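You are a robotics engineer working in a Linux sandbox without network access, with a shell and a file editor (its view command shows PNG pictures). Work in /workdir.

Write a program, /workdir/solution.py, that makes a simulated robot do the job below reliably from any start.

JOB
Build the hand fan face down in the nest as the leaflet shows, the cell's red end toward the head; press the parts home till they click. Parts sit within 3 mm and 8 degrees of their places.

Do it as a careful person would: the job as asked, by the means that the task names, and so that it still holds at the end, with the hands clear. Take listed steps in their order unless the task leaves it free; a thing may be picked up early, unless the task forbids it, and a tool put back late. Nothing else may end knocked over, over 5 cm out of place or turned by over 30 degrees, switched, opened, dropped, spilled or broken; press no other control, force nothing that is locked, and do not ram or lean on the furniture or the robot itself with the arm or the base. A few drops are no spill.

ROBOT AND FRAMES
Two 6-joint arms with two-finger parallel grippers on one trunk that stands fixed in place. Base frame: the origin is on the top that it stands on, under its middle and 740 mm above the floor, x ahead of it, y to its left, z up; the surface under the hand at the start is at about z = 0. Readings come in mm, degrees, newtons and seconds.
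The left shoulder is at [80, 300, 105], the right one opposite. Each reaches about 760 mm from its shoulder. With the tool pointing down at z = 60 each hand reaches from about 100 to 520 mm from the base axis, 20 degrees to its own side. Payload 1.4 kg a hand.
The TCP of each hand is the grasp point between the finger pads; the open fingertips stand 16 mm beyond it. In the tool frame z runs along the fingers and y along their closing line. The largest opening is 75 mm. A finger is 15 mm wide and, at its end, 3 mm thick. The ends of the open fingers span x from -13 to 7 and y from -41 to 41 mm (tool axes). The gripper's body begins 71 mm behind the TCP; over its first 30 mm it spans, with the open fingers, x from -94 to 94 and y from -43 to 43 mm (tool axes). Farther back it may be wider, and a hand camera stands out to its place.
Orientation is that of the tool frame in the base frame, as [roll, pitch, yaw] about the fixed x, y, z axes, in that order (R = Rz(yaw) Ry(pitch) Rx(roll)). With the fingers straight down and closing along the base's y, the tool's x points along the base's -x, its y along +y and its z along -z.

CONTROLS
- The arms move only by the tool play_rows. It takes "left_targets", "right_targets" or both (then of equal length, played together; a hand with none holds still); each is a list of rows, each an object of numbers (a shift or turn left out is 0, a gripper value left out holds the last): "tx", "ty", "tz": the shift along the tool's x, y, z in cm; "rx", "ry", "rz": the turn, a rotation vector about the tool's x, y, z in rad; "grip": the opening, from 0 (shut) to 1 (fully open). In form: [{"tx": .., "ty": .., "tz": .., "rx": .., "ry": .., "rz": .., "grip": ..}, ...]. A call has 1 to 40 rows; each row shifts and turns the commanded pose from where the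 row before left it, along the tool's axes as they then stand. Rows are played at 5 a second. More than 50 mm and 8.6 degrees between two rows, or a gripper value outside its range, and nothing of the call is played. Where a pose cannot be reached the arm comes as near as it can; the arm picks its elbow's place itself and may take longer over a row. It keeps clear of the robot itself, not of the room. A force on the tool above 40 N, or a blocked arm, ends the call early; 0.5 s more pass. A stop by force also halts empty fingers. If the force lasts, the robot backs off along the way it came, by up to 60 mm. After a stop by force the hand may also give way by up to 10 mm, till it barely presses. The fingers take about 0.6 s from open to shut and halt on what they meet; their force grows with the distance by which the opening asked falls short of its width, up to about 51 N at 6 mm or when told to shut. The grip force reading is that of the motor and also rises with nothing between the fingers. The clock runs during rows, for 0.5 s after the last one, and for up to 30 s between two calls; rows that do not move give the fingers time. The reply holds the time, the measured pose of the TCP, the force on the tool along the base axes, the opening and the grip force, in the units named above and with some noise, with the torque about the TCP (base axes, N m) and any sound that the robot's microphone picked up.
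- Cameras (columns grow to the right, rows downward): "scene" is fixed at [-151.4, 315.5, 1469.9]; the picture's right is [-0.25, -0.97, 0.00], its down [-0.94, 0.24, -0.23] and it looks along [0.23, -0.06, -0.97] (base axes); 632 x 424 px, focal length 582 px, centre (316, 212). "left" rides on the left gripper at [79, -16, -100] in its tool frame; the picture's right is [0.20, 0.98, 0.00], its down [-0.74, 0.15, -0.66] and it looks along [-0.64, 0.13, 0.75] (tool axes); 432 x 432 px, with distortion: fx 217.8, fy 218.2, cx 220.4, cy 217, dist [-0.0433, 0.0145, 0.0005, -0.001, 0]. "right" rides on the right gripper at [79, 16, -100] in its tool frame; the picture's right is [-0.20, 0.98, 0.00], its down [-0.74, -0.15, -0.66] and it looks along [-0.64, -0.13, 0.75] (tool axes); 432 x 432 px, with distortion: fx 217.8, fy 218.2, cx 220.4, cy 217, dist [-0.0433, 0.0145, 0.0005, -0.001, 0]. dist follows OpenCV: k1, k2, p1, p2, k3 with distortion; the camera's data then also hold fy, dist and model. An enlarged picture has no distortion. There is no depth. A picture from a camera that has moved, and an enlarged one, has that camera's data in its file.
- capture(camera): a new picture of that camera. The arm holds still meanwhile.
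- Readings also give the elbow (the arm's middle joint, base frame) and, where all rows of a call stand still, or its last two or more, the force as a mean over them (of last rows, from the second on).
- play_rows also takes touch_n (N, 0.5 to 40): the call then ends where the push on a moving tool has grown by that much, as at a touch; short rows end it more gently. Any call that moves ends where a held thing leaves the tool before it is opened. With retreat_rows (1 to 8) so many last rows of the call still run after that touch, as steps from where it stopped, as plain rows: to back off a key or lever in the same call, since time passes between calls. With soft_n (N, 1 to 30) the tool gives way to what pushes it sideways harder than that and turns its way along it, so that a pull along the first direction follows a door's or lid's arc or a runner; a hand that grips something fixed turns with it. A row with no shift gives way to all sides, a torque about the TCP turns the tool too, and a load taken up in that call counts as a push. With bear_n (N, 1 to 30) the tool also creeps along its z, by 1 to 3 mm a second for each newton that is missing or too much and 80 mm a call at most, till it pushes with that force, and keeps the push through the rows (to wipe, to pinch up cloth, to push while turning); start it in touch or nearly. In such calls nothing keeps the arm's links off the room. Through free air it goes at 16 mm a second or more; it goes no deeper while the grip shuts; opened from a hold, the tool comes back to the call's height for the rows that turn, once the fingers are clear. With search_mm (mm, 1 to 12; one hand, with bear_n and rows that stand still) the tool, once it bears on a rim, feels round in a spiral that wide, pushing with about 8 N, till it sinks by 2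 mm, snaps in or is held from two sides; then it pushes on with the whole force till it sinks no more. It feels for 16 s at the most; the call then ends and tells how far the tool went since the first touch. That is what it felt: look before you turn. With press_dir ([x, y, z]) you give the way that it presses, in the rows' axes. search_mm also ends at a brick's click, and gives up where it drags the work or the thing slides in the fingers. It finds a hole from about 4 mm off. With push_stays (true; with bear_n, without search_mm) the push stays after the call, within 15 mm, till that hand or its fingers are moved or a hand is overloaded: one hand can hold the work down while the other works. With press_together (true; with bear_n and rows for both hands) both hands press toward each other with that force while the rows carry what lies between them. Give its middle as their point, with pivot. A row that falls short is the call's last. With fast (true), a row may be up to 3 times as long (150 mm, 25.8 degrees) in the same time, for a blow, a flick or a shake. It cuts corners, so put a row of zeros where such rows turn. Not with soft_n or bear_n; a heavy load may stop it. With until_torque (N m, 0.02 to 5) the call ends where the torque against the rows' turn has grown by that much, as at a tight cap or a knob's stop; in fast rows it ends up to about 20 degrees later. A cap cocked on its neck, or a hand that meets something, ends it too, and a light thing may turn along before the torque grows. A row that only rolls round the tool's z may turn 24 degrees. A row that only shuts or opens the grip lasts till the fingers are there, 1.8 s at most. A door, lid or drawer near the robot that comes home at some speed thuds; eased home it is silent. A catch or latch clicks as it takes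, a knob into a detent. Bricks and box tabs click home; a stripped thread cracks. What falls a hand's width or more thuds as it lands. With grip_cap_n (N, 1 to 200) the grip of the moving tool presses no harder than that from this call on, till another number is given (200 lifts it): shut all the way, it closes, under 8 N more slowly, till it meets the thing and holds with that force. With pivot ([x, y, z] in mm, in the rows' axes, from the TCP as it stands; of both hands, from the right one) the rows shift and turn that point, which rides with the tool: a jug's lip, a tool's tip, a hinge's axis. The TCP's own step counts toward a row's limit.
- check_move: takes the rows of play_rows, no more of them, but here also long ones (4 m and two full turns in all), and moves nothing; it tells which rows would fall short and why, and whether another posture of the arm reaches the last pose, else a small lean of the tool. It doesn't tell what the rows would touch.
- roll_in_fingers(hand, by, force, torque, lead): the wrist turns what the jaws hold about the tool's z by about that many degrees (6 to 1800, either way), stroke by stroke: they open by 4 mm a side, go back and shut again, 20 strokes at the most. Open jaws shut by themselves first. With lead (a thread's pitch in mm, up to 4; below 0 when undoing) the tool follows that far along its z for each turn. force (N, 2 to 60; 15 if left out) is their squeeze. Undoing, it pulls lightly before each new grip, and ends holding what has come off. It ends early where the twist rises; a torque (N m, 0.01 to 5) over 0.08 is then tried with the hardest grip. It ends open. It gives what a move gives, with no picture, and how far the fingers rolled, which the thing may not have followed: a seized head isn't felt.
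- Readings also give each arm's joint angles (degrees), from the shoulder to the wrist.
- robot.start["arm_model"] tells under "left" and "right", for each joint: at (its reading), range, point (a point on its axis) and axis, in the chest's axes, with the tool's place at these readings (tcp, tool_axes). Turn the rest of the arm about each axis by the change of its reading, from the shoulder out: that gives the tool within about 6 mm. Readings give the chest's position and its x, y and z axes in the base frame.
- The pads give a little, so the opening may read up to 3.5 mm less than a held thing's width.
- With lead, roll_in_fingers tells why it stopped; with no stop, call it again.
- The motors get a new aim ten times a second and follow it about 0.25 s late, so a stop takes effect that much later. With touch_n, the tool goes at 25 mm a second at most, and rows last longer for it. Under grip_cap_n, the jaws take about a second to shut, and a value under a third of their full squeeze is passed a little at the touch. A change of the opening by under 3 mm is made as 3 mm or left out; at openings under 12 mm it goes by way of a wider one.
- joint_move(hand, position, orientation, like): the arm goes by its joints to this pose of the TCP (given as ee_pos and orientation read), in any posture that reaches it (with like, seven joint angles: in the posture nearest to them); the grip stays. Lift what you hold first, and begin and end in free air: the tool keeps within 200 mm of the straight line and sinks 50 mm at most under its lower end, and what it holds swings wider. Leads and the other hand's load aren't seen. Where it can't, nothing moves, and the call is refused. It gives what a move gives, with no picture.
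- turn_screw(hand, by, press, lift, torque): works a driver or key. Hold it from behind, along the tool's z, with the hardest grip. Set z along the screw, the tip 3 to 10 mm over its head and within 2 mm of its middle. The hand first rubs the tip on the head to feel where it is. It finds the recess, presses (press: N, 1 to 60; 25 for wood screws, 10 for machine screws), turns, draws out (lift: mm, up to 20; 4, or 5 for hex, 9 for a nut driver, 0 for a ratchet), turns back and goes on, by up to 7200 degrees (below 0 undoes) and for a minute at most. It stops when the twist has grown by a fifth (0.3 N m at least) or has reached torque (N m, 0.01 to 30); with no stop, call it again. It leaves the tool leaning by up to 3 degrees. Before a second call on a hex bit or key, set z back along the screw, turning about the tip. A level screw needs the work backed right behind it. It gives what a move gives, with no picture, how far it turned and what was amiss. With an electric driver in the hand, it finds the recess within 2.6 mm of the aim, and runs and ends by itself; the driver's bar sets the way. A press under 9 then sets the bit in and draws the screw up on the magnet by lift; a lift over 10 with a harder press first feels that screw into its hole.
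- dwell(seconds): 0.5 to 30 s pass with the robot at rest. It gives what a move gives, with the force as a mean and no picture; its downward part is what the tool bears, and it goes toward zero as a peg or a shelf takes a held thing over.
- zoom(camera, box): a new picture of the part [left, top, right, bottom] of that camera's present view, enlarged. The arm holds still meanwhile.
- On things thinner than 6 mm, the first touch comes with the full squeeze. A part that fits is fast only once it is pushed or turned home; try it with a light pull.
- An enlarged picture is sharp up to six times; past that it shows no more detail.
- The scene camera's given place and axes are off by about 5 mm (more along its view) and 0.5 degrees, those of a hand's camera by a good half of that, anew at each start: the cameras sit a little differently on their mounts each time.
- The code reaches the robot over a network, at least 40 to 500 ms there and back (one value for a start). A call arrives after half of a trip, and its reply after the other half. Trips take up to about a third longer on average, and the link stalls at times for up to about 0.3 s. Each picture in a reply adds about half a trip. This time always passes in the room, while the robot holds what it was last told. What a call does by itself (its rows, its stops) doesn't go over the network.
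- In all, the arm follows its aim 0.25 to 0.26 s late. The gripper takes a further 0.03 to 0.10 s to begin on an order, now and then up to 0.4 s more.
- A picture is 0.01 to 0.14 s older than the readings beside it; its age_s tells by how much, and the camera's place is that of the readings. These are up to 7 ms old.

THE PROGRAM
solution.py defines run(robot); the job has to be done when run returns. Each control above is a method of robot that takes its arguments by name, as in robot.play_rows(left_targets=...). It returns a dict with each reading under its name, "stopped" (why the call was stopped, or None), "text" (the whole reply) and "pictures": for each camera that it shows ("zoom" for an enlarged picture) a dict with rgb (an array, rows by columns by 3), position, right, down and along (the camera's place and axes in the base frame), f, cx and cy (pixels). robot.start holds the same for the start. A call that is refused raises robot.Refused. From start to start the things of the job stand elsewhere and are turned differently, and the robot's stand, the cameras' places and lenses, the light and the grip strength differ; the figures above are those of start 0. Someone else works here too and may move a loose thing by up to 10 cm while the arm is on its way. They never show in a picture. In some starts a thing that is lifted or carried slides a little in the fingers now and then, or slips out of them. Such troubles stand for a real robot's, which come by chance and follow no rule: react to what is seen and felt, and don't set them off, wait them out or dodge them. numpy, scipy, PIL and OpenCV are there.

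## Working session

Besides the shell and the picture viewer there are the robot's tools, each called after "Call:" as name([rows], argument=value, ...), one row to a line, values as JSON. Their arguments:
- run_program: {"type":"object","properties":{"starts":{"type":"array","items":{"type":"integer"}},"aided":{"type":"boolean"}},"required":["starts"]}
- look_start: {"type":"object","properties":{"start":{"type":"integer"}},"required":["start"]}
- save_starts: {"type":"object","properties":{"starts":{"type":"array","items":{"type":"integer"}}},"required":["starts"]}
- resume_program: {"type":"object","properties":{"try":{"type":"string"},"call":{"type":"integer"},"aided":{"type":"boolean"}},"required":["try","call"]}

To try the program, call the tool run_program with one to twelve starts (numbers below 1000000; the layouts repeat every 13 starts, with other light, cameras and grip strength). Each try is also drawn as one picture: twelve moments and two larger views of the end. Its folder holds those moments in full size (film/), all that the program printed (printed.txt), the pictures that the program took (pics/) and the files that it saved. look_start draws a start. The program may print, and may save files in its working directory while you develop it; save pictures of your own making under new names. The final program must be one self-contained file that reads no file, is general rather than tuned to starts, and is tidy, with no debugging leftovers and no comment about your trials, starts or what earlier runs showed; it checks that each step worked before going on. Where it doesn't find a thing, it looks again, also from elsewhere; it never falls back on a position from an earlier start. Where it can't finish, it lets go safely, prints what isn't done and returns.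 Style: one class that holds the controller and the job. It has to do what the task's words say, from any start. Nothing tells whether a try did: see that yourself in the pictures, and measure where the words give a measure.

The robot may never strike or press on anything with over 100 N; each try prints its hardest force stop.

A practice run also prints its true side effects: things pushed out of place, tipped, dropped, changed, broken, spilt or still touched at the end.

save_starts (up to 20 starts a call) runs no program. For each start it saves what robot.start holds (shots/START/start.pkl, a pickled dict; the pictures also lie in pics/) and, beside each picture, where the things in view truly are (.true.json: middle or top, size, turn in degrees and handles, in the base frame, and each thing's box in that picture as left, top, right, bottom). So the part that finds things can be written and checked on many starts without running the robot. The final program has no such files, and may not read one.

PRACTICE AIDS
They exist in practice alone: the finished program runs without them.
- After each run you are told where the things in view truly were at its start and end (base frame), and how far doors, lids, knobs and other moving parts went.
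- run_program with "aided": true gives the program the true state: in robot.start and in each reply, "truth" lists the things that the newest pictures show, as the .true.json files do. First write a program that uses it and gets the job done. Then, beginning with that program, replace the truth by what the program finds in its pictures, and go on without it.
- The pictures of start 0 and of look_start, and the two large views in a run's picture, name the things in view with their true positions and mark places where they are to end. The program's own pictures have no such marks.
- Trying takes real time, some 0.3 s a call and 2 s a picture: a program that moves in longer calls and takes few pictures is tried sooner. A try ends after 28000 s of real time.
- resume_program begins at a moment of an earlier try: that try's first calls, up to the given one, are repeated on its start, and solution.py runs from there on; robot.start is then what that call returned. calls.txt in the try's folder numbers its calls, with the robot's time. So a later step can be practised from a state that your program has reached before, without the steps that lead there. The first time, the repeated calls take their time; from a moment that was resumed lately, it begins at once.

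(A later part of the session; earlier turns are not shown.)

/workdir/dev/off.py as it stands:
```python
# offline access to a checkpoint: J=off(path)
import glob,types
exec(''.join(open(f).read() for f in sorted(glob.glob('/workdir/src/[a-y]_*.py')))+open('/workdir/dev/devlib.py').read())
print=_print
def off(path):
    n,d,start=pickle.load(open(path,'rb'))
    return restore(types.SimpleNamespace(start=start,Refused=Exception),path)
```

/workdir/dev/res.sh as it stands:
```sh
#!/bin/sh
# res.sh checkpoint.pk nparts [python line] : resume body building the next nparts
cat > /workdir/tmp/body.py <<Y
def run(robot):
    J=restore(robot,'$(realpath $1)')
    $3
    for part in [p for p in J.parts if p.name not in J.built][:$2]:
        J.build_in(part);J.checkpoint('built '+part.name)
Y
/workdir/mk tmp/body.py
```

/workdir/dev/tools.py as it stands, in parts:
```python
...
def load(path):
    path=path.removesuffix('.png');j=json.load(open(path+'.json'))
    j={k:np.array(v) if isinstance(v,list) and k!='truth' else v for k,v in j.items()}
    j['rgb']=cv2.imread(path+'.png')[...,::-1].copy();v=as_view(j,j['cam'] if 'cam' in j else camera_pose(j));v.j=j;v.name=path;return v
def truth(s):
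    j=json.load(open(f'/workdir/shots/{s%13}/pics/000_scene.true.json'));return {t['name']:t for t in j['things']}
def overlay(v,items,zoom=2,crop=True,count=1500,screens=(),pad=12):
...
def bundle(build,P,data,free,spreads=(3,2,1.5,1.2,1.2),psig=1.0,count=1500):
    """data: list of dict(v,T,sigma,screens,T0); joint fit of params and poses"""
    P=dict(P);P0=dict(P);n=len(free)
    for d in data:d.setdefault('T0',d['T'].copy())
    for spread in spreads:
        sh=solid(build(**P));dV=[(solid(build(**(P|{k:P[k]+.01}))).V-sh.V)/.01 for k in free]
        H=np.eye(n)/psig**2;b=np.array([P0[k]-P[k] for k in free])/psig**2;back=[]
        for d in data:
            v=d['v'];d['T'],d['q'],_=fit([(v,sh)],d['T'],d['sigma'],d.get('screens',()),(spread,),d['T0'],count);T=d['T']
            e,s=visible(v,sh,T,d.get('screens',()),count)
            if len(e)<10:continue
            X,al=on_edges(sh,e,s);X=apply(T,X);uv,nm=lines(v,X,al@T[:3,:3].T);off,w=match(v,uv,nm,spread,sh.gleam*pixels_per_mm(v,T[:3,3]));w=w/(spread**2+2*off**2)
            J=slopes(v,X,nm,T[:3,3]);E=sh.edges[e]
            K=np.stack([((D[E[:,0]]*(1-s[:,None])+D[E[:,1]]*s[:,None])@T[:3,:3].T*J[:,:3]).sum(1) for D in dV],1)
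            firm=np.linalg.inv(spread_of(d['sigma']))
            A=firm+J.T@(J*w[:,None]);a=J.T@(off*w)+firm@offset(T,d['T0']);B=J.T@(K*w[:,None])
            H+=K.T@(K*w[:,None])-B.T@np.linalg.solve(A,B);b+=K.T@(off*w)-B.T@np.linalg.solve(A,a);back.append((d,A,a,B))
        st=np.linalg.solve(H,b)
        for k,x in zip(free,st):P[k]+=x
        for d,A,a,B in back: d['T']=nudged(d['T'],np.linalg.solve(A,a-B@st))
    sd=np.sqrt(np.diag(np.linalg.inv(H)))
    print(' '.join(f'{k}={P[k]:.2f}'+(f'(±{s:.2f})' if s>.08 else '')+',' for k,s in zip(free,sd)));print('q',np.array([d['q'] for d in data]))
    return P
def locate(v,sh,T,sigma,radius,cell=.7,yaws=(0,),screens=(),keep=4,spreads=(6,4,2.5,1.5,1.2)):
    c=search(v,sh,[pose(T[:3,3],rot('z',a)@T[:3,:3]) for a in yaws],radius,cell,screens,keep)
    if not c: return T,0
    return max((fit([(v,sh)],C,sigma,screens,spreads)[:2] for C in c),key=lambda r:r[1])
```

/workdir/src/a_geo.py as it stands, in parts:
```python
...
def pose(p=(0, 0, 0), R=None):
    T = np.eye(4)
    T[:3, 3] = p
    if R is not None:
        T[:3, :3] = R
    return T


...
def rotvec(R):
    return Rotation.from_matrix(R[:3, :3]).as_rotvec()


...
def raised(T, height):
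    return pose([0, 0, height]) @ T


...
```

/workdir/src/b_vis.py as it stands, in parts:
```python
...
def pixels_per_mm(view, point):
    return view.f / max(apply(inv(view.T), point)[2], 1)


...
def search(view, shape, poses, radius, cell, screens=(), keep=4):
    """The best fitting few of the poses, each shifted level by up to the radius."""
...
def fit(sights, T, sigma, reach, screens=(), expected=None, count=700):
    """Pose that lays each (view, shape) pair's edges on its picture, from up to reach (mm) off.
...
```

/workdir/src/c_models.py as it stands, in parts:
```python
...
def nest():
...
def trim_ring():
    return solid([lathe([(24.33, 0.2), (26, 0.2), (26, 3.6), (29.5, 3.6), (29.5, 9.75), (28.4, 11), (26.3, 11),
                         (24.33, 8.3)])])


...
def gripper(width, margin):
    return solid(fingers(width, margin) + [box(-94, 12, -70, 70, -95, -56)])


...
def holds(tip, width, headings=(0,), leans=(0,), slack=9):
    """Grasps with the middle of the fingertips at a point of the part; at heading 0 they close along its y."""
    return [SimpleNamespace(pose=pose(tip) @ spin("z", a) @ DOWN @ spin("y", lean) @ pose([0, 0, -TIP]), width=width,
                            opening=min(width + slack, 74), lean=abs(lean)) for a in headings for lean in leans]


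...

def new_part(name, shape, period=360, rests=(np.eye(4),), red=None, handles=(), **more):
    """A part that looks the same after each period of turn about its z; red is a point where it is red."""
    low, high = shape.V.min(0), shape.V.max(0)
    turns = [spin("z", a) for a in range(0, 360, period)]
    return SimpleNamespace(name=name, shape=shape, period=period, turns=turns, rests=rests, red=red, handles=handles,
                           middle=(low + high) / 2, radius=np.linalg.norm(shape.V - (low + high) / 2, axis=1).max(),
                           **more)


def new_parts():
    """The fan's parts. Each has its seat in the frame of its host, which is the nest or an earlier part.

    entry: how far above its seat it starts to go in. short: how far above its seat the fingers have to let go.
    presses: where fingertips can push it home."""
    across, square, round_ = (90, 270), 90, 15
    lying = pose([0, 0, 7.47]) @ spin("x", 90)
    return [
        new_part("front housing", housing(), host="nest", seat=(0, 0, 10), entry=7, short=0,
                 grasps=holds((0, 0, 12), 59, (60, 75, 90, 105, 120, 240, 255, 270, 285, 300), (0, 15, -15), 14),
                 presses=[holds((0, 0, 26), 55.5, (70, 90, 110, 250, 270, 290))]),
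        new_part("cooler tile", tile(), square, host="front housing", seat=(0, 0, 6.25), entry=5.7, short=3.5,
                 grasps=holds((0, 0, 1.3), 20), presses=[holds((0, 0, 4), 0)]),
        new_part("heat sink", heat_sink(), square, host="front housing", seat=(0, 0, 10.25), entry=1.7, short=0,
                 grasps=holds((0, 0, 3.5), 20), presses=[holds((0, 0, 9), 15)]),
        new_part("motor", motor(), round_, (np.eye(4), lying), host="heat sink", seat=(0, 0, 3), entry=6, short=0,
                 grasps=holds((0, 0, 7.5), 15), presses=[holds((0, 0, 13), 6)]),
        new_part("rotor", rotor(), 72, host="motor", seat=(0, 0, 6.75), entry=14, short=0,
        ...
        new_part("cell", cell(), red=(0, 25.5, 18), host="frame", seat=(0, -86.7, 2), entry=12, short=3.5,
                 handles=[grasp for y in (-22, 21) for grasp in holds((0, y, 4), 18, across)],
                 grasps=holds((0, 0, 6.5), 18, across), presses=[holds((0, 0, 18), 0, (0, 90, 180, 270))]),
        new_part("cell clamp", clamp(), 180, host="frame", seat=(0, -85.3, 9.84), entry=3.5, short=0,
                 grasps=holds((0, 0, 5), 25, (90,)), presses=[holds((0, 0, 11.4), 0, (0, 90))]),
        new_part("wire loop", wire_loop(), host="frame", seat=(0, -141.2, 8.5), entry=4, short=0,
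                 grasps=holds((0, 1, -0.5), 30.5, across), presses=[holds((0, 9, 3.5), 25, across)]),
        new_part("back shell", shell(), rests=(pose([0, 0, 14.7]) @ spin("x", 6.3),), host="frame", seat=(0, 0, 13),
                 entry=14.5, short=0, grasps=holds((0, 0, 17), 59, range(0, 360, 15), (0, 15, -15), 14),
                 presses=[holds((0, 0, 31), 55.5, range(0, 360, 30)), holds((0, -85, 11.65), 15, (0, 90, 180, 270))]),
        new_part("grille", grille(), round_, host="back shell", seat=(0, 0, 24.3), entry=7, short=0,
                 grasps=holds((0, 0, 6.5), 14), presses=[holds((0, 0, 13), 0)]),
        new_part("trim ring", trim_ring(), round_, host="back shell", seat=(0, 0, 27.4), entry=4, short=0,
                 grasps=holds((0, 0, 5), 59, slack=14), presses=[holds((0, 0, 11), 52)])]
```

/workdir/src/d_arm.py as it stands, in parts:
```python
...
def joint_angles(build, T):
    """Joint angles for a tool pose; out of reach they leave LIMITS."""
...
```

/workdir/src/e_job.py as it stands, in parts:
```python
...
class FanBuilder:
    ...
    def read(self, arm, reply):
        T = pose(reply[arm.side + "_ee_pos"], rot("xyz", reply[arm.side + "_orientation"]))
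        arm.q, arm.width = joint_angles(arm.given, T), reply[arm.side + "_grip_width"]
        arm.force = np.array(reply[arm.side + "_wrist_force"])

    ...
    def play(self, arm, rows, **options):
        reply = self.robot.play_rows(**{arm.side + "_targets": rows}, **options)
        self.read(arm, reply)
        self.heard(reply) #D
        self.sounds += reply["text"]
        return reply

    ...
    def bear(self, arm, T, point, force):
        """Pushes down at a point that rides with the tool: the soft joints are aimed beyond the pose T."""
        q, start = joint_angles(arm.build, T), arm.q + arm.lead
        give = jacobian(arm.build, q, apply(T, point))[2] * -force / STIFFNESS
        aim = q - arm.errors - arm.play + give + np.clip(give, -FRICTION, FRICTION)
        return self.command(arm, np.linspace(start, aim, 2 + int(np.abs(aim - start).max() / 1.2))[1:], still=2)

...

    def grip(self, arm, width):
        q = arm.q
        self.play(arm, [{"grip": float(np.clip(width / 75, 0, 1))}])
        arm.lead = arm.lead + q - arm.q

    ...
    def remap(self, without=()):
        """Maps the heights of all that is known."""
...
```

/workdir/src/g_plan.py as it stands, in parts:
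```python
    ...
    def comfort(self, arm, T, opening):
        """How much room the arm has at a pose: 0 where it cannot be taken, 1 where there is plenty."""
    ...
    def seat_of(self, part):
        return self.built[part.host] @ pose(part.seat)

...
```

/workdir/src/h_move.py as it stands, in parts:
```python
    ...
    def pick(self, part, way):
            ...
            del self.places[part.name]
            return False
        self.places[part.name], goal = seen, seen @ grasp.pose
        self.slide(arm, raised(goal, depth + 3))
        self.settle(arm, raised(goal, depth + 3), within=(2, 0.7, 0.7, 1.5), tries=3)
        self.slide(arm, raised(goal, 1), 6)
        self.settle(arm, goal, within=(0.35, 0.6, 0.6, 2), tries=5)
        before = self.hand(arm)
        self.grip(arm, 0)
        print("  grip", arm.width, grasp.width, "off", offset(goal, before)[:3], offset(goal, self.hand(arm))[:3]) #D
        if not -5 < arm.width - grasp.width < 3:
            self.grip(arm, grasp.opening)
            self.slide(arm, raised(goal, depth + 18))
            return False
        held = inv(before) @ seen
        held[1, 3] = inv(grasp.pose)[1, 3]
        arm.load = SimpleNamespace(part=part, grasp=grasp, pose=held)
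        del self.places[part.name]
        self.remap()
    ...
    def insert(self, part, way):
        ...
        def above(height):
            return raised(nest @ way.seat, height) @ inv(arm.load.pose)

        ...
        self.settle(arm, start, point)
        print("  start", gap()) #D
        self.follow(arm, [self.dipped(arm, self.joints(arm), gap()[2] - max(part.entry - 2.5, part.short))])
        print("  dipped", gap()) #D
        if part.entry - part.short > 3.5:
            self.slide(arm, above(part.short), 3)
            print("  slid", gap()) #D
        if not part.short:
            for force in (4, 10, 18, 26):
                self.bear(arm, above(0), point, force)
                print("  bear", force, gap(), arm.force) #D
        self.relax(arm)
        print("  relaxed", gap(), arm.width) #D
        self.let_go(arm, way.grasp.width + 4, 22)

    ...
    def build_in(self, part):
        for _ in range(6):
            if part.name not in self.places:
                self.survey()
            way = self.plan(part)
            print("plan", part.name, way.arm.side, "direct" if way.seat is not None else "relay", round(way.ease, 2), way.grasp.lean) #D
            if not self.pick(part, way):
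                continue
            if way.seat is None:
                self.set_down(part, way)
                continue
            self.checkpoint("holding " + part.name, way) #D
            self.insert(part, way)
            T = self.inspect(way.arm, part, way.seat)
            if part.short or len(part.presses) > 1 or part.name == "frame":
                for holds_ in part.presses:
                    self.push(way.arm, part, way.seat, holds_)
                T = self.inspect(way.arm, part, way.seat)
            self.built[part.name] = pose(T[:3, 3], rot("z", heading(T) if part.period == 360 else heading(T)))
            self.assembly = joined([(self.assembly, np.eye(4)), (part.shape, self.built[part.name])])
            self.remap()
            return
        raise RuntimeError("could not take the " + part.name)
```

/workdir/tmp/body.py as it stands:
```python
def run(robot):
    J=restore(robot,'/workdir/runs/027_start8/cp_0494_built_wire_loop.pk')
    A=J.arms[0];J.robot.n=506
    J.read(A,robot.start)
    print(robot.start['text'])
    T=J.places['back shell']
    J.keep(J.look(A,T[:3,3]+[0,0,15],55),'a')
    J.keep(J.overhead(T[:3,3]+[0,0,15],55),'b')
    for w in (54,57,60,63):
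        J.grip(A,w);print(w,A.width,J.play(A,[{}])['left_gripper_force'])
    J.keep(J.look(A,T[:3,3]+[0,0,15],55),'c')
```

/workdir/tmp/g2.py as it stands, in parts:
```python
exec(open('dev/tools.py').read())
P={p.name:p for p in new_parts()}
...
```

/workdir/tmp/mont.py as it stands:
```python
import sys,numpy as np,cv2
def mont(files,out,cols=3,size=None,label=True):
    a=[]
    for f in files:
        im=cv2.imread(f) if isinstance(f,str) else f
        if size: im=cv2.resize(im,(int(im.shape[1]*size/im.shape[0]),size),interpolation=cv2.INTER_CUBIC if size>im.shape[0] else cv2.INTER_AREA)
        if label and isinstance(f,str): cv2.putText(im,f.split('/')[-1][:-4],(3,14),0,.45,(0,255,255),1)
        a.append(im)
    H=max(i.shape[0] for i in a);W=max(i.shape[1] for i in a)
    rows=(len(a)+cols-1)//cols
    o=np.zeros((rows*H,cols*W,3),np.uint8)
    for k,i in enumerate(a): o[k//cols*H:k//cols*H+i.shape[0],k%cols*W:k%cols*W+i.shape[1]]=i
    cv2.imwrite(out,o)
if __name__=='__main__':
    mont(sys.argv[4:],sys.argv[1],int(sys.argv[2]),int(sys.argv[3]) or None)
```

```bash
cd /workdir; cat runs/028_start8/log.txt | cut -c1-200; python3 tmp/mont.py tmp/m.jpg 4 480 runs/028_start8/my/*.png runs/027_start8/my/0497*.png runs/027_start8/ov/*.jpg
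```

```text
time: 681.8
left_ee_pos: [315.3, 87.4, 47.7]
left_orientation: [172.8, 1.2, 169.6]
left_wrist_force: [-0.2, 1.0, 0.4]
left_mean force: [-0.62, 0.56, 0.41]
left_ft_torque: [0.02, 0.0, -0.02]
left_grip_width: 50.5
left_gripper_force: 55.8
left_joint angles: [39.5, 25.8, 0.0, 90.6, 66.1, 96.8, 29.3]
left_elbow: [164.0, 214.2, 343.0]
right_ee_pos: [115.5, -501.8, 125.2]
right_orientation: [-179.9, 0.5, 104.1]
right_wrist_force: [-0.1, -0.1, -0.8]
right_mean force: [0.02, -0.01, 0.17]
right_ft_torque: [-0.01, -0.04, 0.02]
right_grip_width: 69.9
right_gripper_force: 0.1
right_joint angles: [-74.8, -4.6, 0.0, 108.9, 75.2, 90.1, 1.1]
right_elbow: [60.0, -298.9, 368.0]
left joints allow a turn about the tool's z of: [150.0, -90.0]
chest position: [-0.3, -0.1, 105.1]
chest axes: [[1.0, 0.0, 0.0], [0.0, 1.0, 0.0], [0.0, 0.0, 1.0]]
stops so far: 1, the hardest at 40 N
54 54.7 7.4
57 57.8 3.6
60 59.7 0.0
63 62.7 0.0
```

View /workdir/tmp/m.jpg

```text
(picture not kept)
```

```bash
cd /workdir
python3 - <<'E'
p='src/c_models.py';s=open(p).read()
s=s.replace("grasps=holds((0, 0, 17), 59, range(0, 360, 15), (0, 15, -15), 14),","grasps=[g for y in (-45, -65) for g in holds((0, y, 2), 33.8, across, (0, 15, -15))],")
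open(p,'w').write(s)
p='src/h_move.py';s=open(p).read()
s=s.replace("""            for force in (4, 10, 18, 26):
                self.bear(arm, above(0), point, force)""","""            for force in (4,):
                self.bear(arm, above(0), point, force)""")
s=s.replace("for force in (4, 10, 18, 26):","for force in (4, 9, 14, 19, 24):")
s=s.replace("""if part.short or len(part.presses) > 1 or part.name == "frame":""","if True:")
open(p,'w').write(s)
E
cat > tmp/t.py <<'E'
exec(open('/workdir/dev/off.py').read())
J=off('runs/027_start8/cp_0494_built_wire_loop.pk')
p=J.things['back shell'];J.remap(without=(p.name,))
A=J.arms[0]
for g in p.grasps:
    T=J.places[p.name]@g.pose;q=joint_angles(A.build,T)
    print(g.pose[:3,3],g.pose[:3,0],q,'c %.2f'%J.comfort(A,T,g.opening),'%.2f'%J.comfort(A,J.nest@J.seat_of(p)@g.pose,g.opening))
E
python3 tmp/t.py
```

```text
[  0. -45.  18.] [-0. -1.  0.] [ -42.88   18.59  104.69   59.02   -5.48 -108.29] c 0.87 0.97
[  0.   -40.86  17.45] [-0.   -0.97  0.26] [ -35.11   16.34  110.81   51.66    9.01 -100.55] c 0.89 0.70
[ -0.   -49.14  17.45] [-0.   -0.97 -0.26] [ -50.26   24.33   96.8    68.65  -18.59 -117.13] c 0.00 0.87
[  0. -45.  18.] [0. 1. 0.] [-55.73  27.01  94.87  61.45  -4.97  58.84] c 0.93 0.00
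[ -0.   -49.14  17.45] [0.   0.97 0.26] [-61.03  36.33  85.88  70.81 -16.6   51.84] c 0.88 0.00
[  0.   -40.86  17.45] [ 0.    0.97 -0.26] [-49.15  19.94 102.59  53.97   8.33  65.24] c 0.93 0.00
[  0. -65.  18.] [-0. -1.  0.] [ -46.01   20.19  103.     59.4    -5.35 -111.43] c 0.76 0.87
[  0.   -60.86  17.45] [-0.   -0.97  0.26] [ -38.5    17.22  110.16   50.9     8.92 -103.97] c 0.88 0.75
[ -0.   -69.14  17.45] [-0.   -0.97 -0.26] [ -53.07   26.61   93.98   70.1   -18.09 -120.04] c 0.00 0.87
[  0. -65.  18.] [0. 1. 0.] [-58.26  29.44  91.67  62.44  -4.82  56.3 ] c 0.94 0.00
[ -0.   -69.14  17.45] [0.   0.97 0.26] [-63.26  39.33  81.4   72.92 -16.08  49.57] c 0.80 0.00
[  0.   -60.86  17.45] [ 0.    0.97 -0.26] [-52.02  21.77 100.56  53.76   8.14  62.35] c 0.93 0.00
```

```bash
cd /workdir; python3 - <<'E'
p='src/c_models.py';s=open(p).read()
s=s.replace("grasps=[g for y in (-45, -65) for g in holds((0, y, 2), 33.8, across, (0, 15, -15))],","\n                 grasps=holds((0, -66, 2), 33.8, (90,), (0, -15)) + holds((0, -48, 2), 33.8, (270,), (0, 15, -15)),").replace("short=0, \n","short=0,\n")
open(p,'w').write(s)
E
dev/res.sh runs/027_start8/cp_0494_built_wire_loop.pk 6
```

```text
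built
```

Call:
resume_program(try="027_start8", call=494)

```text
start 8: the program crashed; ended at 757 s after 73 calls; force stops 0; side effects: none; picture: runs/029_start8/film.png
truly, at the start (base frame, mm): front housing middle [97.0, 91.0, 13.0], turned -4.0 degrees; ceramic cooler tile middle [245.0, 384.0, 16.0], turned -100.0 degrees; round grille middle [255.0, -115.0, 6.0], turned 69.0 degrees; copper heat sink middle [421.0, 420.0, 5.0], turned -37.0 degrees; small motor middle [368.0, 389.0, 8.0], turned -45.0 degrees; bare frame middle [357.0, 277.0, 9.0], turned -161.0 degrees; driver board middle [237.0, 335.0, 19.0], turned -100.0 degrees; cell clamp middle [155.0, 180.0, 6.0], turned 83.0 degrees; wire loop middle [227.0, 286.0, 16.0], turned -100.0 degrees; open back shell middle [296.0, 45.0, 17.0], turned -25.0 degrees; trim ring middle [345.0, -123.0, 5.0], turned -17.0 degrees; parts pallet middle [237.0, 335.0, 8.0], turned -100.0 degrees; hand fan leaflet middle [573.0, 178.0, 133.0], turned -90.0 degrees; carton of trim rings middle [599.0, -345.0, 55.0], turned -88.0 degrees; carton of rotors middle [593.0, -155.0, 85.0], turned -89.0 degrees; carton of back shells middle [599.0, 505.0, 70.0], turned -91.0 degrees
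truly, at the end (base frame, mm): front housing middle [333.0, 174.0, 23.0], turned -88.0 degrees; round grille middle [255.0, -115.0, 6.0], turned 69.0 degrees; copper heat sink middle [333.0, 174.0, 24.0], turned -87.0 degrees; small motor middle [333.0, 174.0, 34.0], turned -43.0 degrees; small rotor middle [333.0, 174.0, 46.0], turned -153.0 degrees; bare frame middle [281.0, 175.0, 32.0], turned -90.0 degrees; driver board middle [291.0, 174.0, 37.0], turned -90.0 degrees; banded cell middle [246.0, 175.0, 34.0], turned -90.0 degrees; cell clamp middle [248.0, 175.0, 39.0], turned 90.0 degrees; wire loop middle [193.0, 175.0, 34.0], turned -90.0 degrees; open back shell middle [292.0, 47.0, 17.0], turned -26.0 degrees; trim ring middle [345.0, -123.0, 5.0], turned -17.0 degrees; parts pallet middle [236.0, 335.0, 8.0], turned -100.0 degrees; hand fan leaflet middle [573.0, 178.0, 133.0], turned -90.0 degrees; carton of rotors middle [593.0, -155.0, 85.0], turned -89.0 degrees
Traceback (most recent call last):
  File "solution.py", line 1577, in run
    J.build_in(part);J.checkpoint('built '+part.name)
    ~~~~~~~~~~^^^^^^
  File "solution.py", line 1525, in build_in
    raise RuntimeError("could not take the " + part.name)
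RuntimeError: could not take the back shell
```

```bash
cd /workdir; grep -v settle runs/029_start8/log.txt | cut -c1-200; python3 tmp/mont.py tmp/m.jpg 5 480 runs/029_start8/ov/*.jpg
```

```text
plan back shell left direct 0.73 0
  sight [-0.36 -0.48  0.14 -0.03 -0.06 -0.24] 0.14 0.56
  grip 27.7 33.8 off [ 0.04 -0.61 -0.26] [ 0.35 -0.51 -0.16]
plan back shell left direct 0.73 0
  sight [-0.78  0.31  0.07 -0.13 -0.02 -0.46] 0.21 0.59
  grip 27.7 33.8 off [-0.35 -0.16 -0.25] [ 0.35 -0.15 -0.04]
plan back shell left direct 0.75 0
  sight [-1.27  0.35  0.06 -0.1  -0.06  0.08] 0.27 0.58
  grip 27.7 33.8 off [0.26 0.3  0.22] [-0.14  0.1   0.33]
plan back shell left direct 0.74 0
  sight [-1.13  0.89 -0.1   0.03 -0.01 -0.14] 0.17 0.59
  grip 27.7 33.8 off [-0.42 -0.16 -0.22] [ 0.36 -1.04  0.09]
plan back shell left direct 0.74 0
  sight [ 0.02 -0.32  0.08 -0.04 -0.01 -0.23] 0.24 0.59
  grip 27.7 33.8 off [0.77 0.14 0.09] [ 0.47 -0.16 -0.02]
plan back shell left direct 0.75 0
  sight [-0.16 -0.81  0.16 -0.05 -0.07 -0.29] 0.4 0.58
  grip 27.7 33.8 off [ 0.04 -0.07 -0.28] [ 0.24 -0.17 -0.18][ WARN:0@0.009] global loadsave.cpp:275 findDecoder imread_('runs/029_start8/ov/*.jpg'): can't open/read file: check file path/integrity
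Traceback (most recent call last):
  File "/workdir/tmp/mont.py", line 15, in <module>
    mont(sys.argv[4:],sys.argv[1],int(sys.argv[2]),int(sys.argv[3]) or None)
    ~~~~^^^^^^^^^^^^^^^^^^^^^^^^^^^^^^^^^^^^^^^^^^^^^^^^^^^^^^^^^^^^^^^^^^^^
  File "/workdir/tmp/mont.py", line 6, in mont
    if size: im=cv2.resize(im,(int(im.shape[1]*size/im.shape[0]),size),interpolation=cv2.INTER_CUBIC if size>im.shape[0] else cv2.INTER_AREA)
                                   ^^^^^^^^
AttributeError: 'NoneType' object has no attribute 'shape'
```

```bash
cd /workdir
python3 - <<'E'
p='src/c_models.py';s=open(p).read()
s=s.replace("red=None, handles=(), **more):","red=None, handles=(), squeeze=200, **more):").replace("handles=handles,\n","handles=handles, squeeze=squeeze,\n")
s=s.replace("entry=14.5, short=0,","entry=14.5, short=0, squeeze=12,").replace("seat=(0, 0, 27.4), entry=4, short=0,","seat=(0, 0, 27.4), entry=4, short=0, squeeze=12,")
open(p,'w').write(s)
p='src/e_job.py';s=open(p).read()
s=s.replace("""    def grip(self, arm, width):
        q = arm.q
        self.play(arm, [{"grip": float(np.clip(width / 75, 0, 1))}])
""","""    def grip(self, arm, width, force=200):
        q = arm.q
        self.play(arm, [{"grip": float(np.clip(width / 75, 0, 1))}], grip_cap_n=force)
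""")
open(p,'w').write(s)
p='src/h_move.py';s=open(p).read()
s=s.replace("self.grip(arm, 0)\n","self.grip(arm, 0, part.squeeze)\n").replace("if not -5 < arm.width - grasp.width < 3:","if not -7 < arm.width - grasp.width < 3:")
open(p,'w').write(s)
E
dev/res.sh runs/027_start8/cp_0494_built_wire_loop.pk 6
```

```text
built
```

Call:
resume_program(try="027_start8", call=494)

```text
start 8: the program ran to its end; ended at 869 s after 152 calls; force stops 0; side effects: none; picture: runs/030_start8/film.png
truly, at the start (base frame, mm): front housing middle [97.0, 91.0, 13.0], turned -4.0 degrees; ceramic cooler tile middle [245.0, 384.0, 16.0], turned -100.0 degrees; round grille middle [255.0, -115.0, 6.0], turned 69.0 degrees; copper heat sink middle [421.0, 420.0, 5.0], turned -37.0 degrees; small motor middle [368.0, 389.0, 8.0], turned -45.0 degrees; bare frame middle [357.0, 277.0, 9.0], turned -161.0 degrees; driver board middle [237.0, 335.0, 19.0], turned -100.0 degrees; cell clamp middle [155.0, 180.0, 6.0], turned 83.0 degrees; wire loop middle [227.0, 286.0, 16.0], turned -100.0 degrees; open back shell middle [296.0, 45.0, 17.0], turned -25.0 degrees; trim ring middle [345.0, -123.0, 5.0], turned -17.0 degrees; parts pallet middle [237.0, 335.0, 8.0], turned -100.0 degrees; hand fan leaflet middle [573.0, 178.0, 133.0], turned -90.0 degrees; carton of trim rings middle [599.0, -345.0, 55.0], turned -88.0 degrees; carton of rotors middle [593.0, -155.0, 85.0], turned -89.0 degrees; carton of back shells middle [599.0, 505.0, 70.0], turned -91.0 degrees
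truly, at the end (base frame, mm): front housing middle [332.0, 175.0, 23.0], turned -87.0 degrees; round grille middle [332.0, 175.0, 67.0], turned -11.0 degrees; copper heat sink middle [332.0, 175.0, 24.0], turned -86.0 degrees; small motor middle [332.0, 175.0, 34.0], turned -43.0 degrees; small rotor middle [332.0, 175.0, 46.0], turned -152.0 degrees; bare frame middle [281.0, 175.0, 32.0], turned -90.0 degrees; driver board middle [291.0, 175.0, 37.0], turned -89.0 degrees; banded cell middle [246.0, 175.0, 34.0], turned -90.0 degrees; cell clamp middle [247.0, 175.0, 39.0], turned 91.0 degrees; wire loop middle [192.0, 175.0, 34.0], turned -90.0 degrees; open back shell middle [282.0, 175.0, 45.0], turned -90.0 degrees; trim ring middle [330.0, 177.0, 72.0], turned -111.0 degrees; parts pallet middle [236.0, 335.0, 8.0], turned -100.0 degrees; hand fan leaflet middle [573.0, 178.0, 133.0], turned -90.0 degrees; carton of rotors middle [593.0, -155.0, 85.0], turned -89.0 degrees; carton of back shells middle [599.0, 505.0, 70.0], turned -91.0 degrees
```

```bash
cd /workdir; grep -v settle runs/030_start8/log.txt | cut -c1-200; python3 tmp/mont.py tmp/m.jpg 5 480 runs/030_start8/ov/*.jpg
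```

```text
plan back shell left direct 0.73 0
  sight [-0.11 -0.49  0.27  0.   -0.05 -0.23] 0.27 0.56
  grip 31.2 33.8 off [-0.25 -0.49  0.26] [ 0.28  0.01 -0.11]
  in hand [-0.02  0.32  0.09  0.37  0.34  0.37] [0.42 0.49 0.49]
== checkpoint 505 holding back shell t 21
  in hand [-0.03 -0.02  0.01 -0.01 -0.03 -0.6 ] [0.49 0.5  0.5 ]
  nest [ 0.68 -0.68  0.39 -0.01  0.01 -0.04] [0.73 0.73]
  start [-0.49  0.88 16.78]
  dipped [-0.54 -0.66 11.17]
  slid [-0.54  1.31 -0.06]
  bear 4 [-0.17  0.36 -0.38] [3.9 0.  7.1]
  relaxed [-1.09  1.09 -0.15] 33.4
  nest [ 0.79  0.37  0.53  0.01 -0.01  0.13] [0.62 0.66]
  placed [-0.07 -0.09  2.36  0.42 -0.39 -0.09] [0.43 0.45 0.45]
  nest [ 0.9  -0.25  0.19 -0.07 -0.    0.07] [0.53 0.53]
  push 4 [ 1.1  -0.74  1.68] [ 1.1 -1.  10.1]
  push 9 [ 0.9  -1.04  1.18] [ 1.6 -1.9 16.8]
  #533  heard: snap
  push 14 [ 0.93 -1.13 -0.22] [ 1.  -1.  19.6]
  push 19 [ 0.84 -1.43 -0.61] [ 1.9  0.  23.7]
  push 24 [-0.43 -1.12 -2.13] [ 0.1  0.3 27.2]
  nest [ 0.93 -0.73  0.34 -0.   -0.04 -0.03] [0.57 0.58]
  push 4 [0.91 0.85 0.22] [-0.2  0.9  7.5]
  push 9 [ 0.79  0.74 -0.  ] [ 1.9  1.3 13. ]
  push 14 [ 0.78  0.74 -0.31] [ 1.6  0.2 15.9]
  push 19 [ 0.78  0.94 -0.82] [ 1.5  1.1 22.3]
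  push 24 [ 0.51  1.33 -1.83] [ 0.2 -0.2 26. ]
  nest [ 1.02 -0.68  0.61 -0.01 -0.    0.05] [0.66 0.67]
  placed [-0.   -0.1  -0.05 -0.07  0.84 -0.  ] [0.47 0.46 0.42]
== checkpoint 551 built back shell t 141
plan grille left direct 0.85 0
  sight [ 0.18 -2.41  2.26 -0.19 -0.04  4.68] 2.26 0.66
  grip 12.2 14 off [0.04 0.04 0.79] [-0.26 -0.06  0.68]
  in hand [ 0.    0.02 -0.92 -0.37  0.24 -0.11] [0.7  0.7  0.39]
== checkpoint 567 holding grille t 164
  in hand [ 0.01 -0.   -0.05 -0.01  0.01  0.01] [0.7  0.7  0.69]
  nest [ 0.01 -0.43  0.44 -0.03 -0.02  0.08] [0.49 0.49]
  start [ 0.02 -0.04  8.55]
  dipped [-0.02 -0.11  5.35]
  slid [-0.15  0.35 -0.06]
  bear 4 [ 0.24  0.99 -0.94] [-0.8  0.5  5.2]
  relaxed [-0.22  1.8  -0.04] 12.2
  nest [ 0.91  0.92  0.86 -0.06 -0.03  0.06] [0.38 0.46]
  placed [-0.09 -0.1  -0.47  0.25 -0.3   0.06] [0.57 0.48 0.35]
  nest [ 0.19 -0.49  0.9  -0.04 -0.04  0.02] [0.47 0.47]
  push 4 [-0.83 -0.32 -0.6 ] [0.  0.7 6.1]
  push 9 [-0.82 -0.71 -0.69] [-1.1  0.3  9.6]
  push 14 [-1.02 -1.21 -1.5 ] [-0.7  1.1 14.7]
  push 19 [-0.9  -0.91 -1.79] [ 0.3 -0.4 20.3]
  push 24 [-0.99 -1.5  -2.29] [-0.9 -0.2 24.4]
  nest [ 0.07 -0.25  0.71 -0.03 -0.06 -0.03] [0.48 0.48]
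  placed [ 0.04 -0.13 -0.58  0.31 -0.13 -0.03] [0.61 0.51 0.41]
== checkpoint 594 built grille t 240
plan trim ring left direct 0.63 0
  sight [ 0.27  1.14 -0.01 -0.87  0.34  0.5 ] -0.01 0.39
  grip 58.1 59 off [ 0.14 -0.18  0.43] [ 0.33 -0.88  0.22]
  in hand [-0.13 -0.12 -0.42 -1.34 -2.35 -0.22] [0.33 0.31 0.33]
== checkpoint 608 holding trim ring t 263
  in hand [-0.27 -0.06 -0.2  -0.01 -0.12 -0.  ] [0.25 0.27 0.27]
  nest [ 0.19 -0.12  0.71 -0.02 -0.03  0.01] [0.46 0.46]
  start [0.49 0.59 5.48]
  dipped [ 0.69 -0.69  3.85]
  slid [-0.15  0.33 -0.43]
  bear 4 [ 0.35  0.12 -1.12] [ 2.9 -0.5  6.3]
  relaxed [-0.02  0.3  -0.63] 58.1
  nest [ 0.68 -0.02  0.41 -0.02 -0.01  0.02] [0.4 0.4]
  placed [-0.08 -0.15 -1.1   0.86  2.21 -0.17] [0.38 0.22 0.2 ]
  nest [ 0.48 -0.57  0.4  -0.03 -0.01  0.04] [0.38 0.4 ]
  push 4 [ 1.09 -1.23  2.52] [-1.3 -0.1  8.6]
  push 9 [ 1.4  -1.42  1.73] [ 1.4 -1.6 14.1]
  push 14 [ 1.51 -1.61  0.84] [ 0.2 -0.1 17.8]
  push 19 [ 1.42 -1.82  0.53] [ 0.2 -0.7 23.7]
  push 24 [ 0.06 -1.01 -0.98] [ 1.1 -1.4 28.4]
  nest [ 0.75 -0.13  0.16 -0.07 -0.01 -0.02] [0.42 0.42]
  placed [-0.34  0.03 -1.41  1.19  1.84 -0.05] [0.38 0.22 0.19]
== checkpoint 646 built trim ring t 353
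```

```bash
cd /workdir; python3 tmp/mont.py tmp/m.jpg 4 560 runs/030_start8/ov/0507*.jpg runs/030_start8/ov/0551*.jpg runs/030_start8/ov/0569*.jpg runs/030_start8/ov/0594*.jpg runs/030_start8/my/*sight_trim*.png runs/030_start8/my/*held_trim*.png runs/030_start8/ov/0610*.jpg runs/030_start8/ov/0646*.jpg; ls runs/030_start8/ov
```

```text
0507_hover_back_shell.jpg
0523_placed_back_shell.jpg
0551_placed_back_shell.jpg
0569_hover_grille.jpg
0578_placed_grille.jpg
0594_placed_grille.jpg
0610_hover_trim_ring.jpg
0626_placed_trim_ring.jpg
0646_placed_trim_ring.jpg
```

View /workdir/tmp/m.jpg

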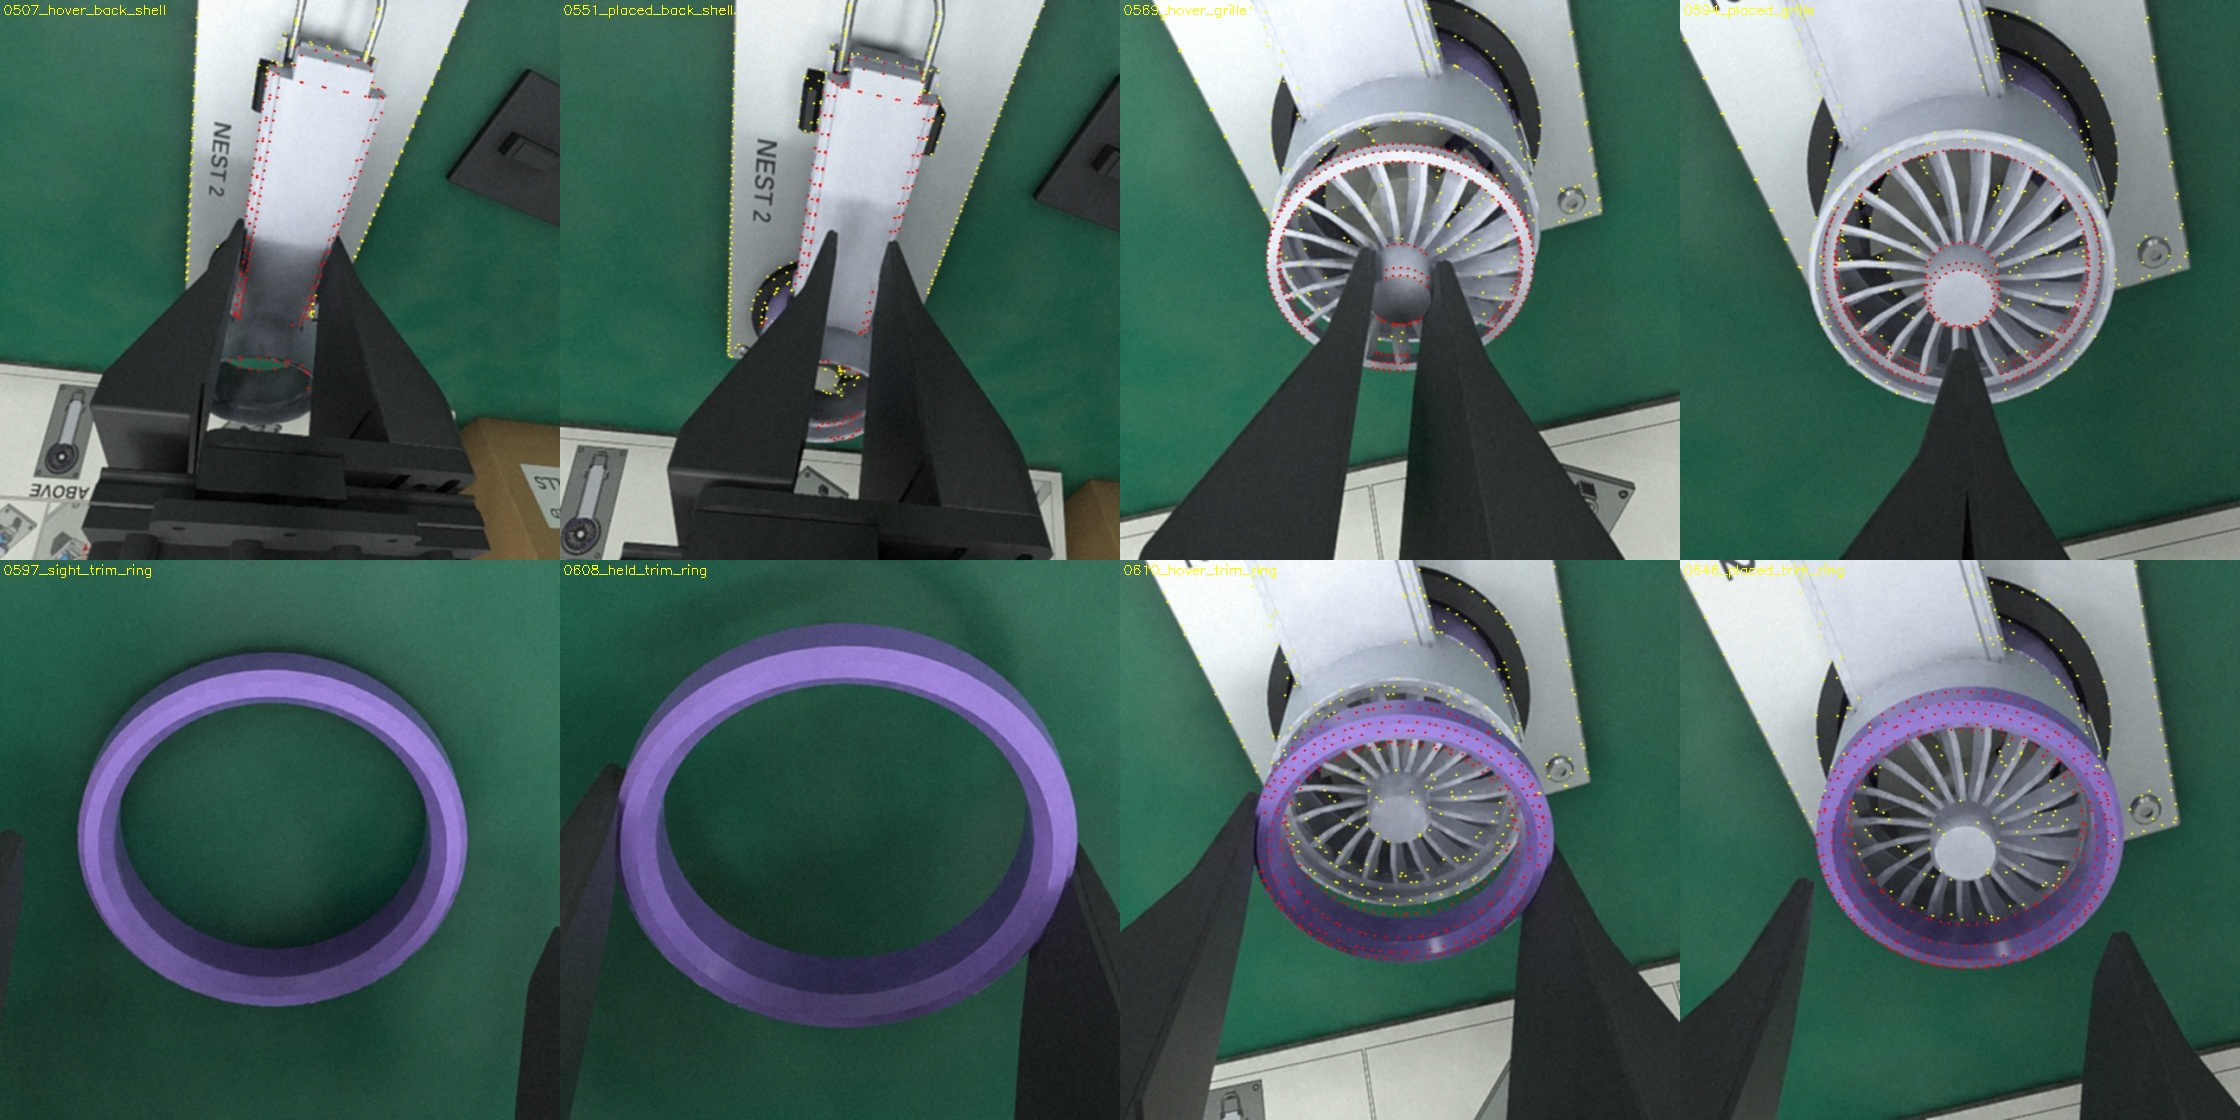

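```bash
cd /workdir
python3 - <<'E'
s=open('dev/tools.py').read()
s=s.replace("""d['T'],d['q'],_=fit([(v,sh)],d['T'],d['sigma'],d.get('screens',()),(spread,),d['T0'],count)""","""d['T'],d['q'],_=fit([(v,sh)],d['T'],d['sigma'],spread/pixels_per_mm(v,d['T'][:3,3]),d.get('screens',()),d['T0'],count)""")
s=s.replace("fit([(v,sh)],C,sigma,screens,spreads)","fit([(v,sh)],C,sigma,1.2*cell,screens)")
s=s.replace("v.j=j;v.name=path;return v","v.j=j;v.name=path\n    if 'hand' in j and 'w' in j: v.screens=[(gripper(j['w'],1.0),j['hand'])]\n    return v")
open('dev/tools.py','w').write(s)
E
grep -n -B12 "found trim" runs/019_start8/log.txt | grep "blob\|trim"; ls runs/014_start*/my | grep -i ring; ls runs/019_start8/my | grep blob.png | tr '\n' ' '; python3 - <<'E'
import cv2,numpy as np
a=cv2.imread('/workdir/runs/030_start8/my/0608_held_trim_ring.png');b=cv2.imread('/workdir/runs/030_start8/my/0597_sight_trim_ring.png')
f=lambda x:cv2.resize(np.uint8(np.clip((x/255.)**.7*300-30,0,255)),None,fx=2.2,fy=2.2,interpolation=cv2.INTER_CUBIC)
cv2.imwrite('/workdir/tmp/m.jpg',np.hstack([f(a),f(b)]))
E
```

```text
46-  blob [348.78 280.11   8.  ] 82.8
51-  blob [301.12  33.66   8.  ] 84.8
55-  blob [ 341.68 -124.5     8.  ] 36.7
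57-    trim ring 0.74 1.00 1.00 z0.5
58:found trim ring [ 341.29 -125.32    0.55] 0 2.23
ring0.json
ring0.png
ring1.json
ring1.png
ring2.json
ring2.png
ring3.json
ring3.png
ring4.json
ring4.png
ring5.json
ring5.png
ring0.json
ring0.png
ring1.json
ring1.png
ring2.json
ring2.png
ring3.json
ring3.png
ring4.json
ring4.png
ring5.json
ring5.png
0049_blob.png 0052_blob.png 0053_blob.png 0054_blob.png 0055_blob.png 0056_blob.png 0062_blob.png 0067_blob.png 0078_blob.png 0083_blob.png 0086_blob.png 0087_blob.png 
```

View /workdir/tmp/m.jpg

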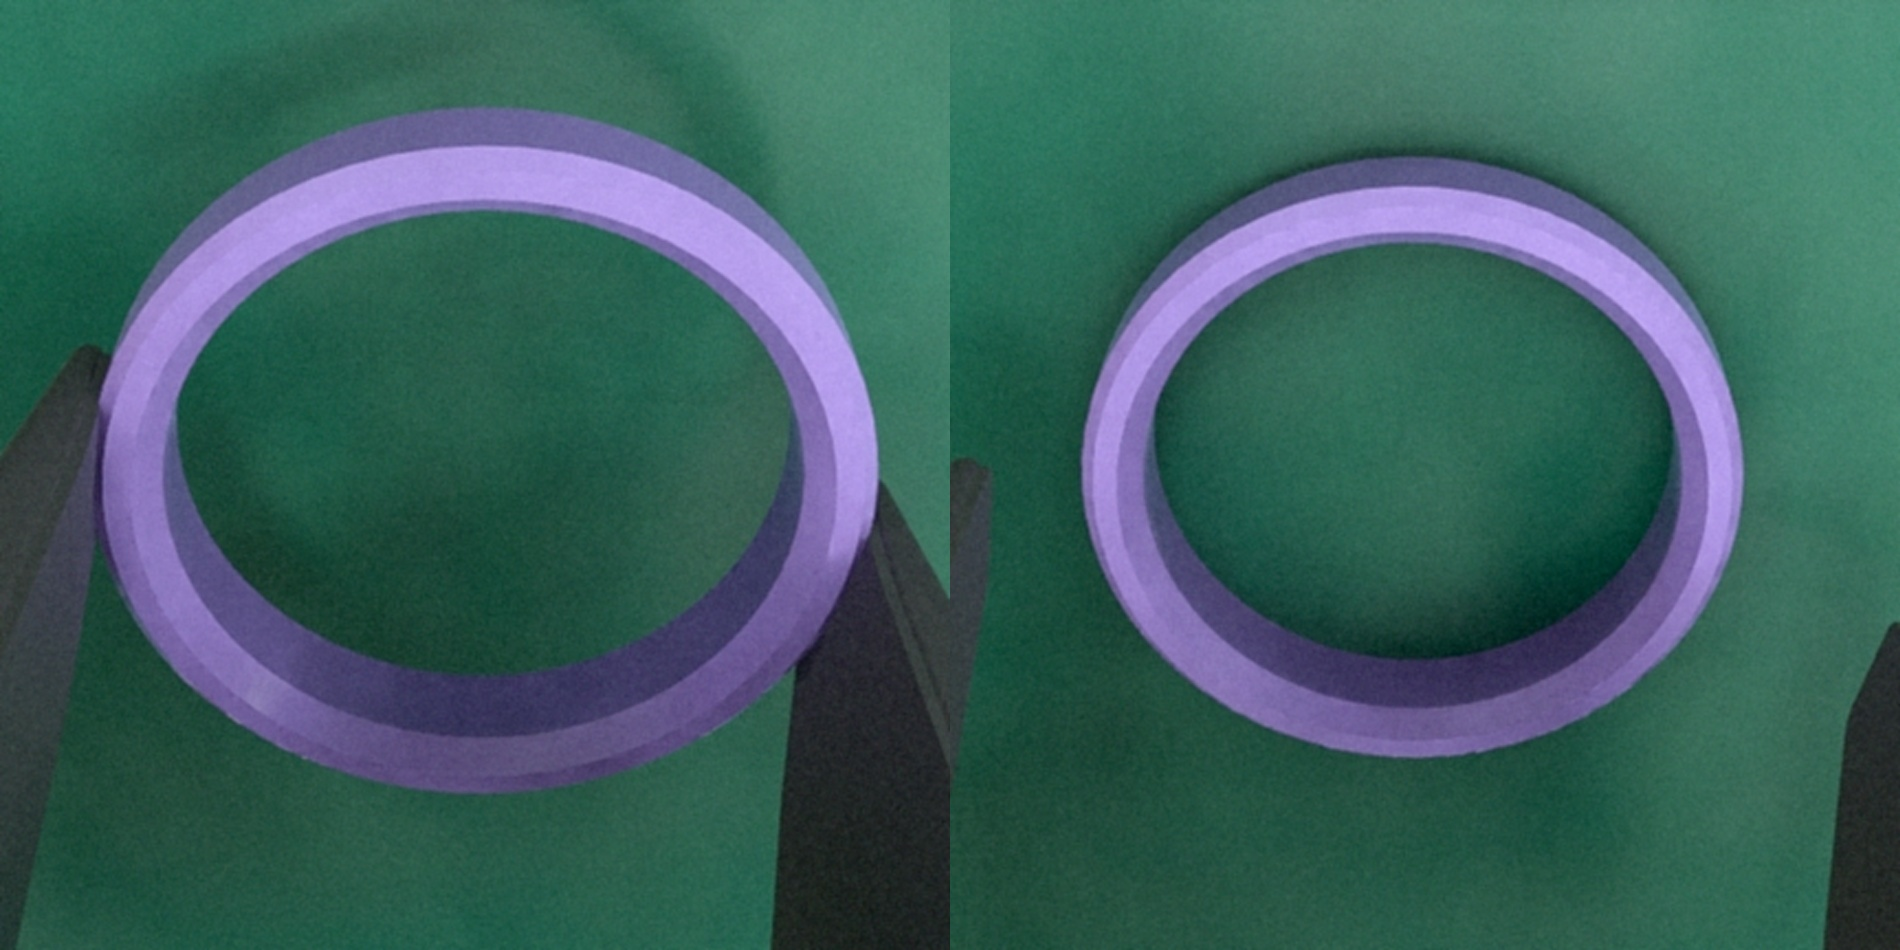

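```bash
cd /workdir; cat > tmp/t.py <<'E'
exec(open('/workdir/dev/tools.py').read())
v=load('runs/030_start8/my/0597_sight_trim_ring');sh=trim_ring()
T0=pose([343,-124,0])
for z in (-3,0,3,6):
  for T in search(v,sh,[raised(T0,z)],12,.85,keep=2):
    t=time.time();F,met,_=fit([(v,sh)],T,(4,4,.8,.5,.5,4),1.0,count=600)
    G,m2,_=fit([(v,sh)],T,(4,4,3,1,1,4),1.0,count=600)
    print(z,T[:3,3],F[:3,3],np.degrees(rotvec(F)),round(met,2),G[:3,3],np.degrees(rotvec(G)),round(m2,2),round(time.time()-t,2))
E
python3 tmp/t.py
```

```text
-3 [ 343.32 -123.09   -3.  ] [ 343.57 -122.52   -3.4 ] [ 0.08  0.49 -0.53] 0.31 [ 343.38 -122.78   -2.92] [ 0.48  1.79 -0.39] 0.36 0.08
-3 [ 340.2  -127.07   -3.  ] [ 340.48 -126.99   -2.94] [ 0.05 -0.05 -0.07] 0.23 [ 340.63 -126.85   -4.83] [-1.34  0.12 -0.5 ] 0.32 0.07
0 [ 341.91 -124.64   -0.  ] [ 341.44 -125.67    1.27] [0.25 0.78 0.53] 0.42 [ 341.22 -126.      1.85] [0.19 1.2  0.73] 0.46 0.07
0 [ 339.63 -128.79   -0.  ] [ 339.31 -129.29    0.15] [0.25 0.01 0.82] 0.2 [ 339.35 -128.99   -0.3 ] [ 0.57 -0.1   0.3 ] 0.21 0.08
3 [ 340.56 -126.15    3.  ] [ 340.48 -127.15    3.44] [-0.35 -0.25 -0.4 ] 0.71 [ 340.46 -127.2     3.52] [-0.43 -0.28 -0.38] 0.71 0.08
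3 [ 342.53 -127.78    3.  ] [ 342.4  -127.76    3.03] [-0.06  0.05  0.24] 0.22 [ 342.35 -127.12    1.98] [ 0.63  0.33 -0.8 ] 0.23 0.08
6 [ 340.01 -127.86    6.  ] [ 340.4  -127.36    3.81] [-0.48 -0.21 -0.22] 0.7 [ 340.46 -127.22    3.56] [-0.44 -0.28 -0.24] 0.71 0.07
6 [ 341.93 -129.44    6.  ] [ 341.28 -129.18    6.12] [-0.21  0.16  0.34] 0.22 [ 341.07 -129.27    6.11] [-0.42  1.35 -0.08] 0.24 0.07
```

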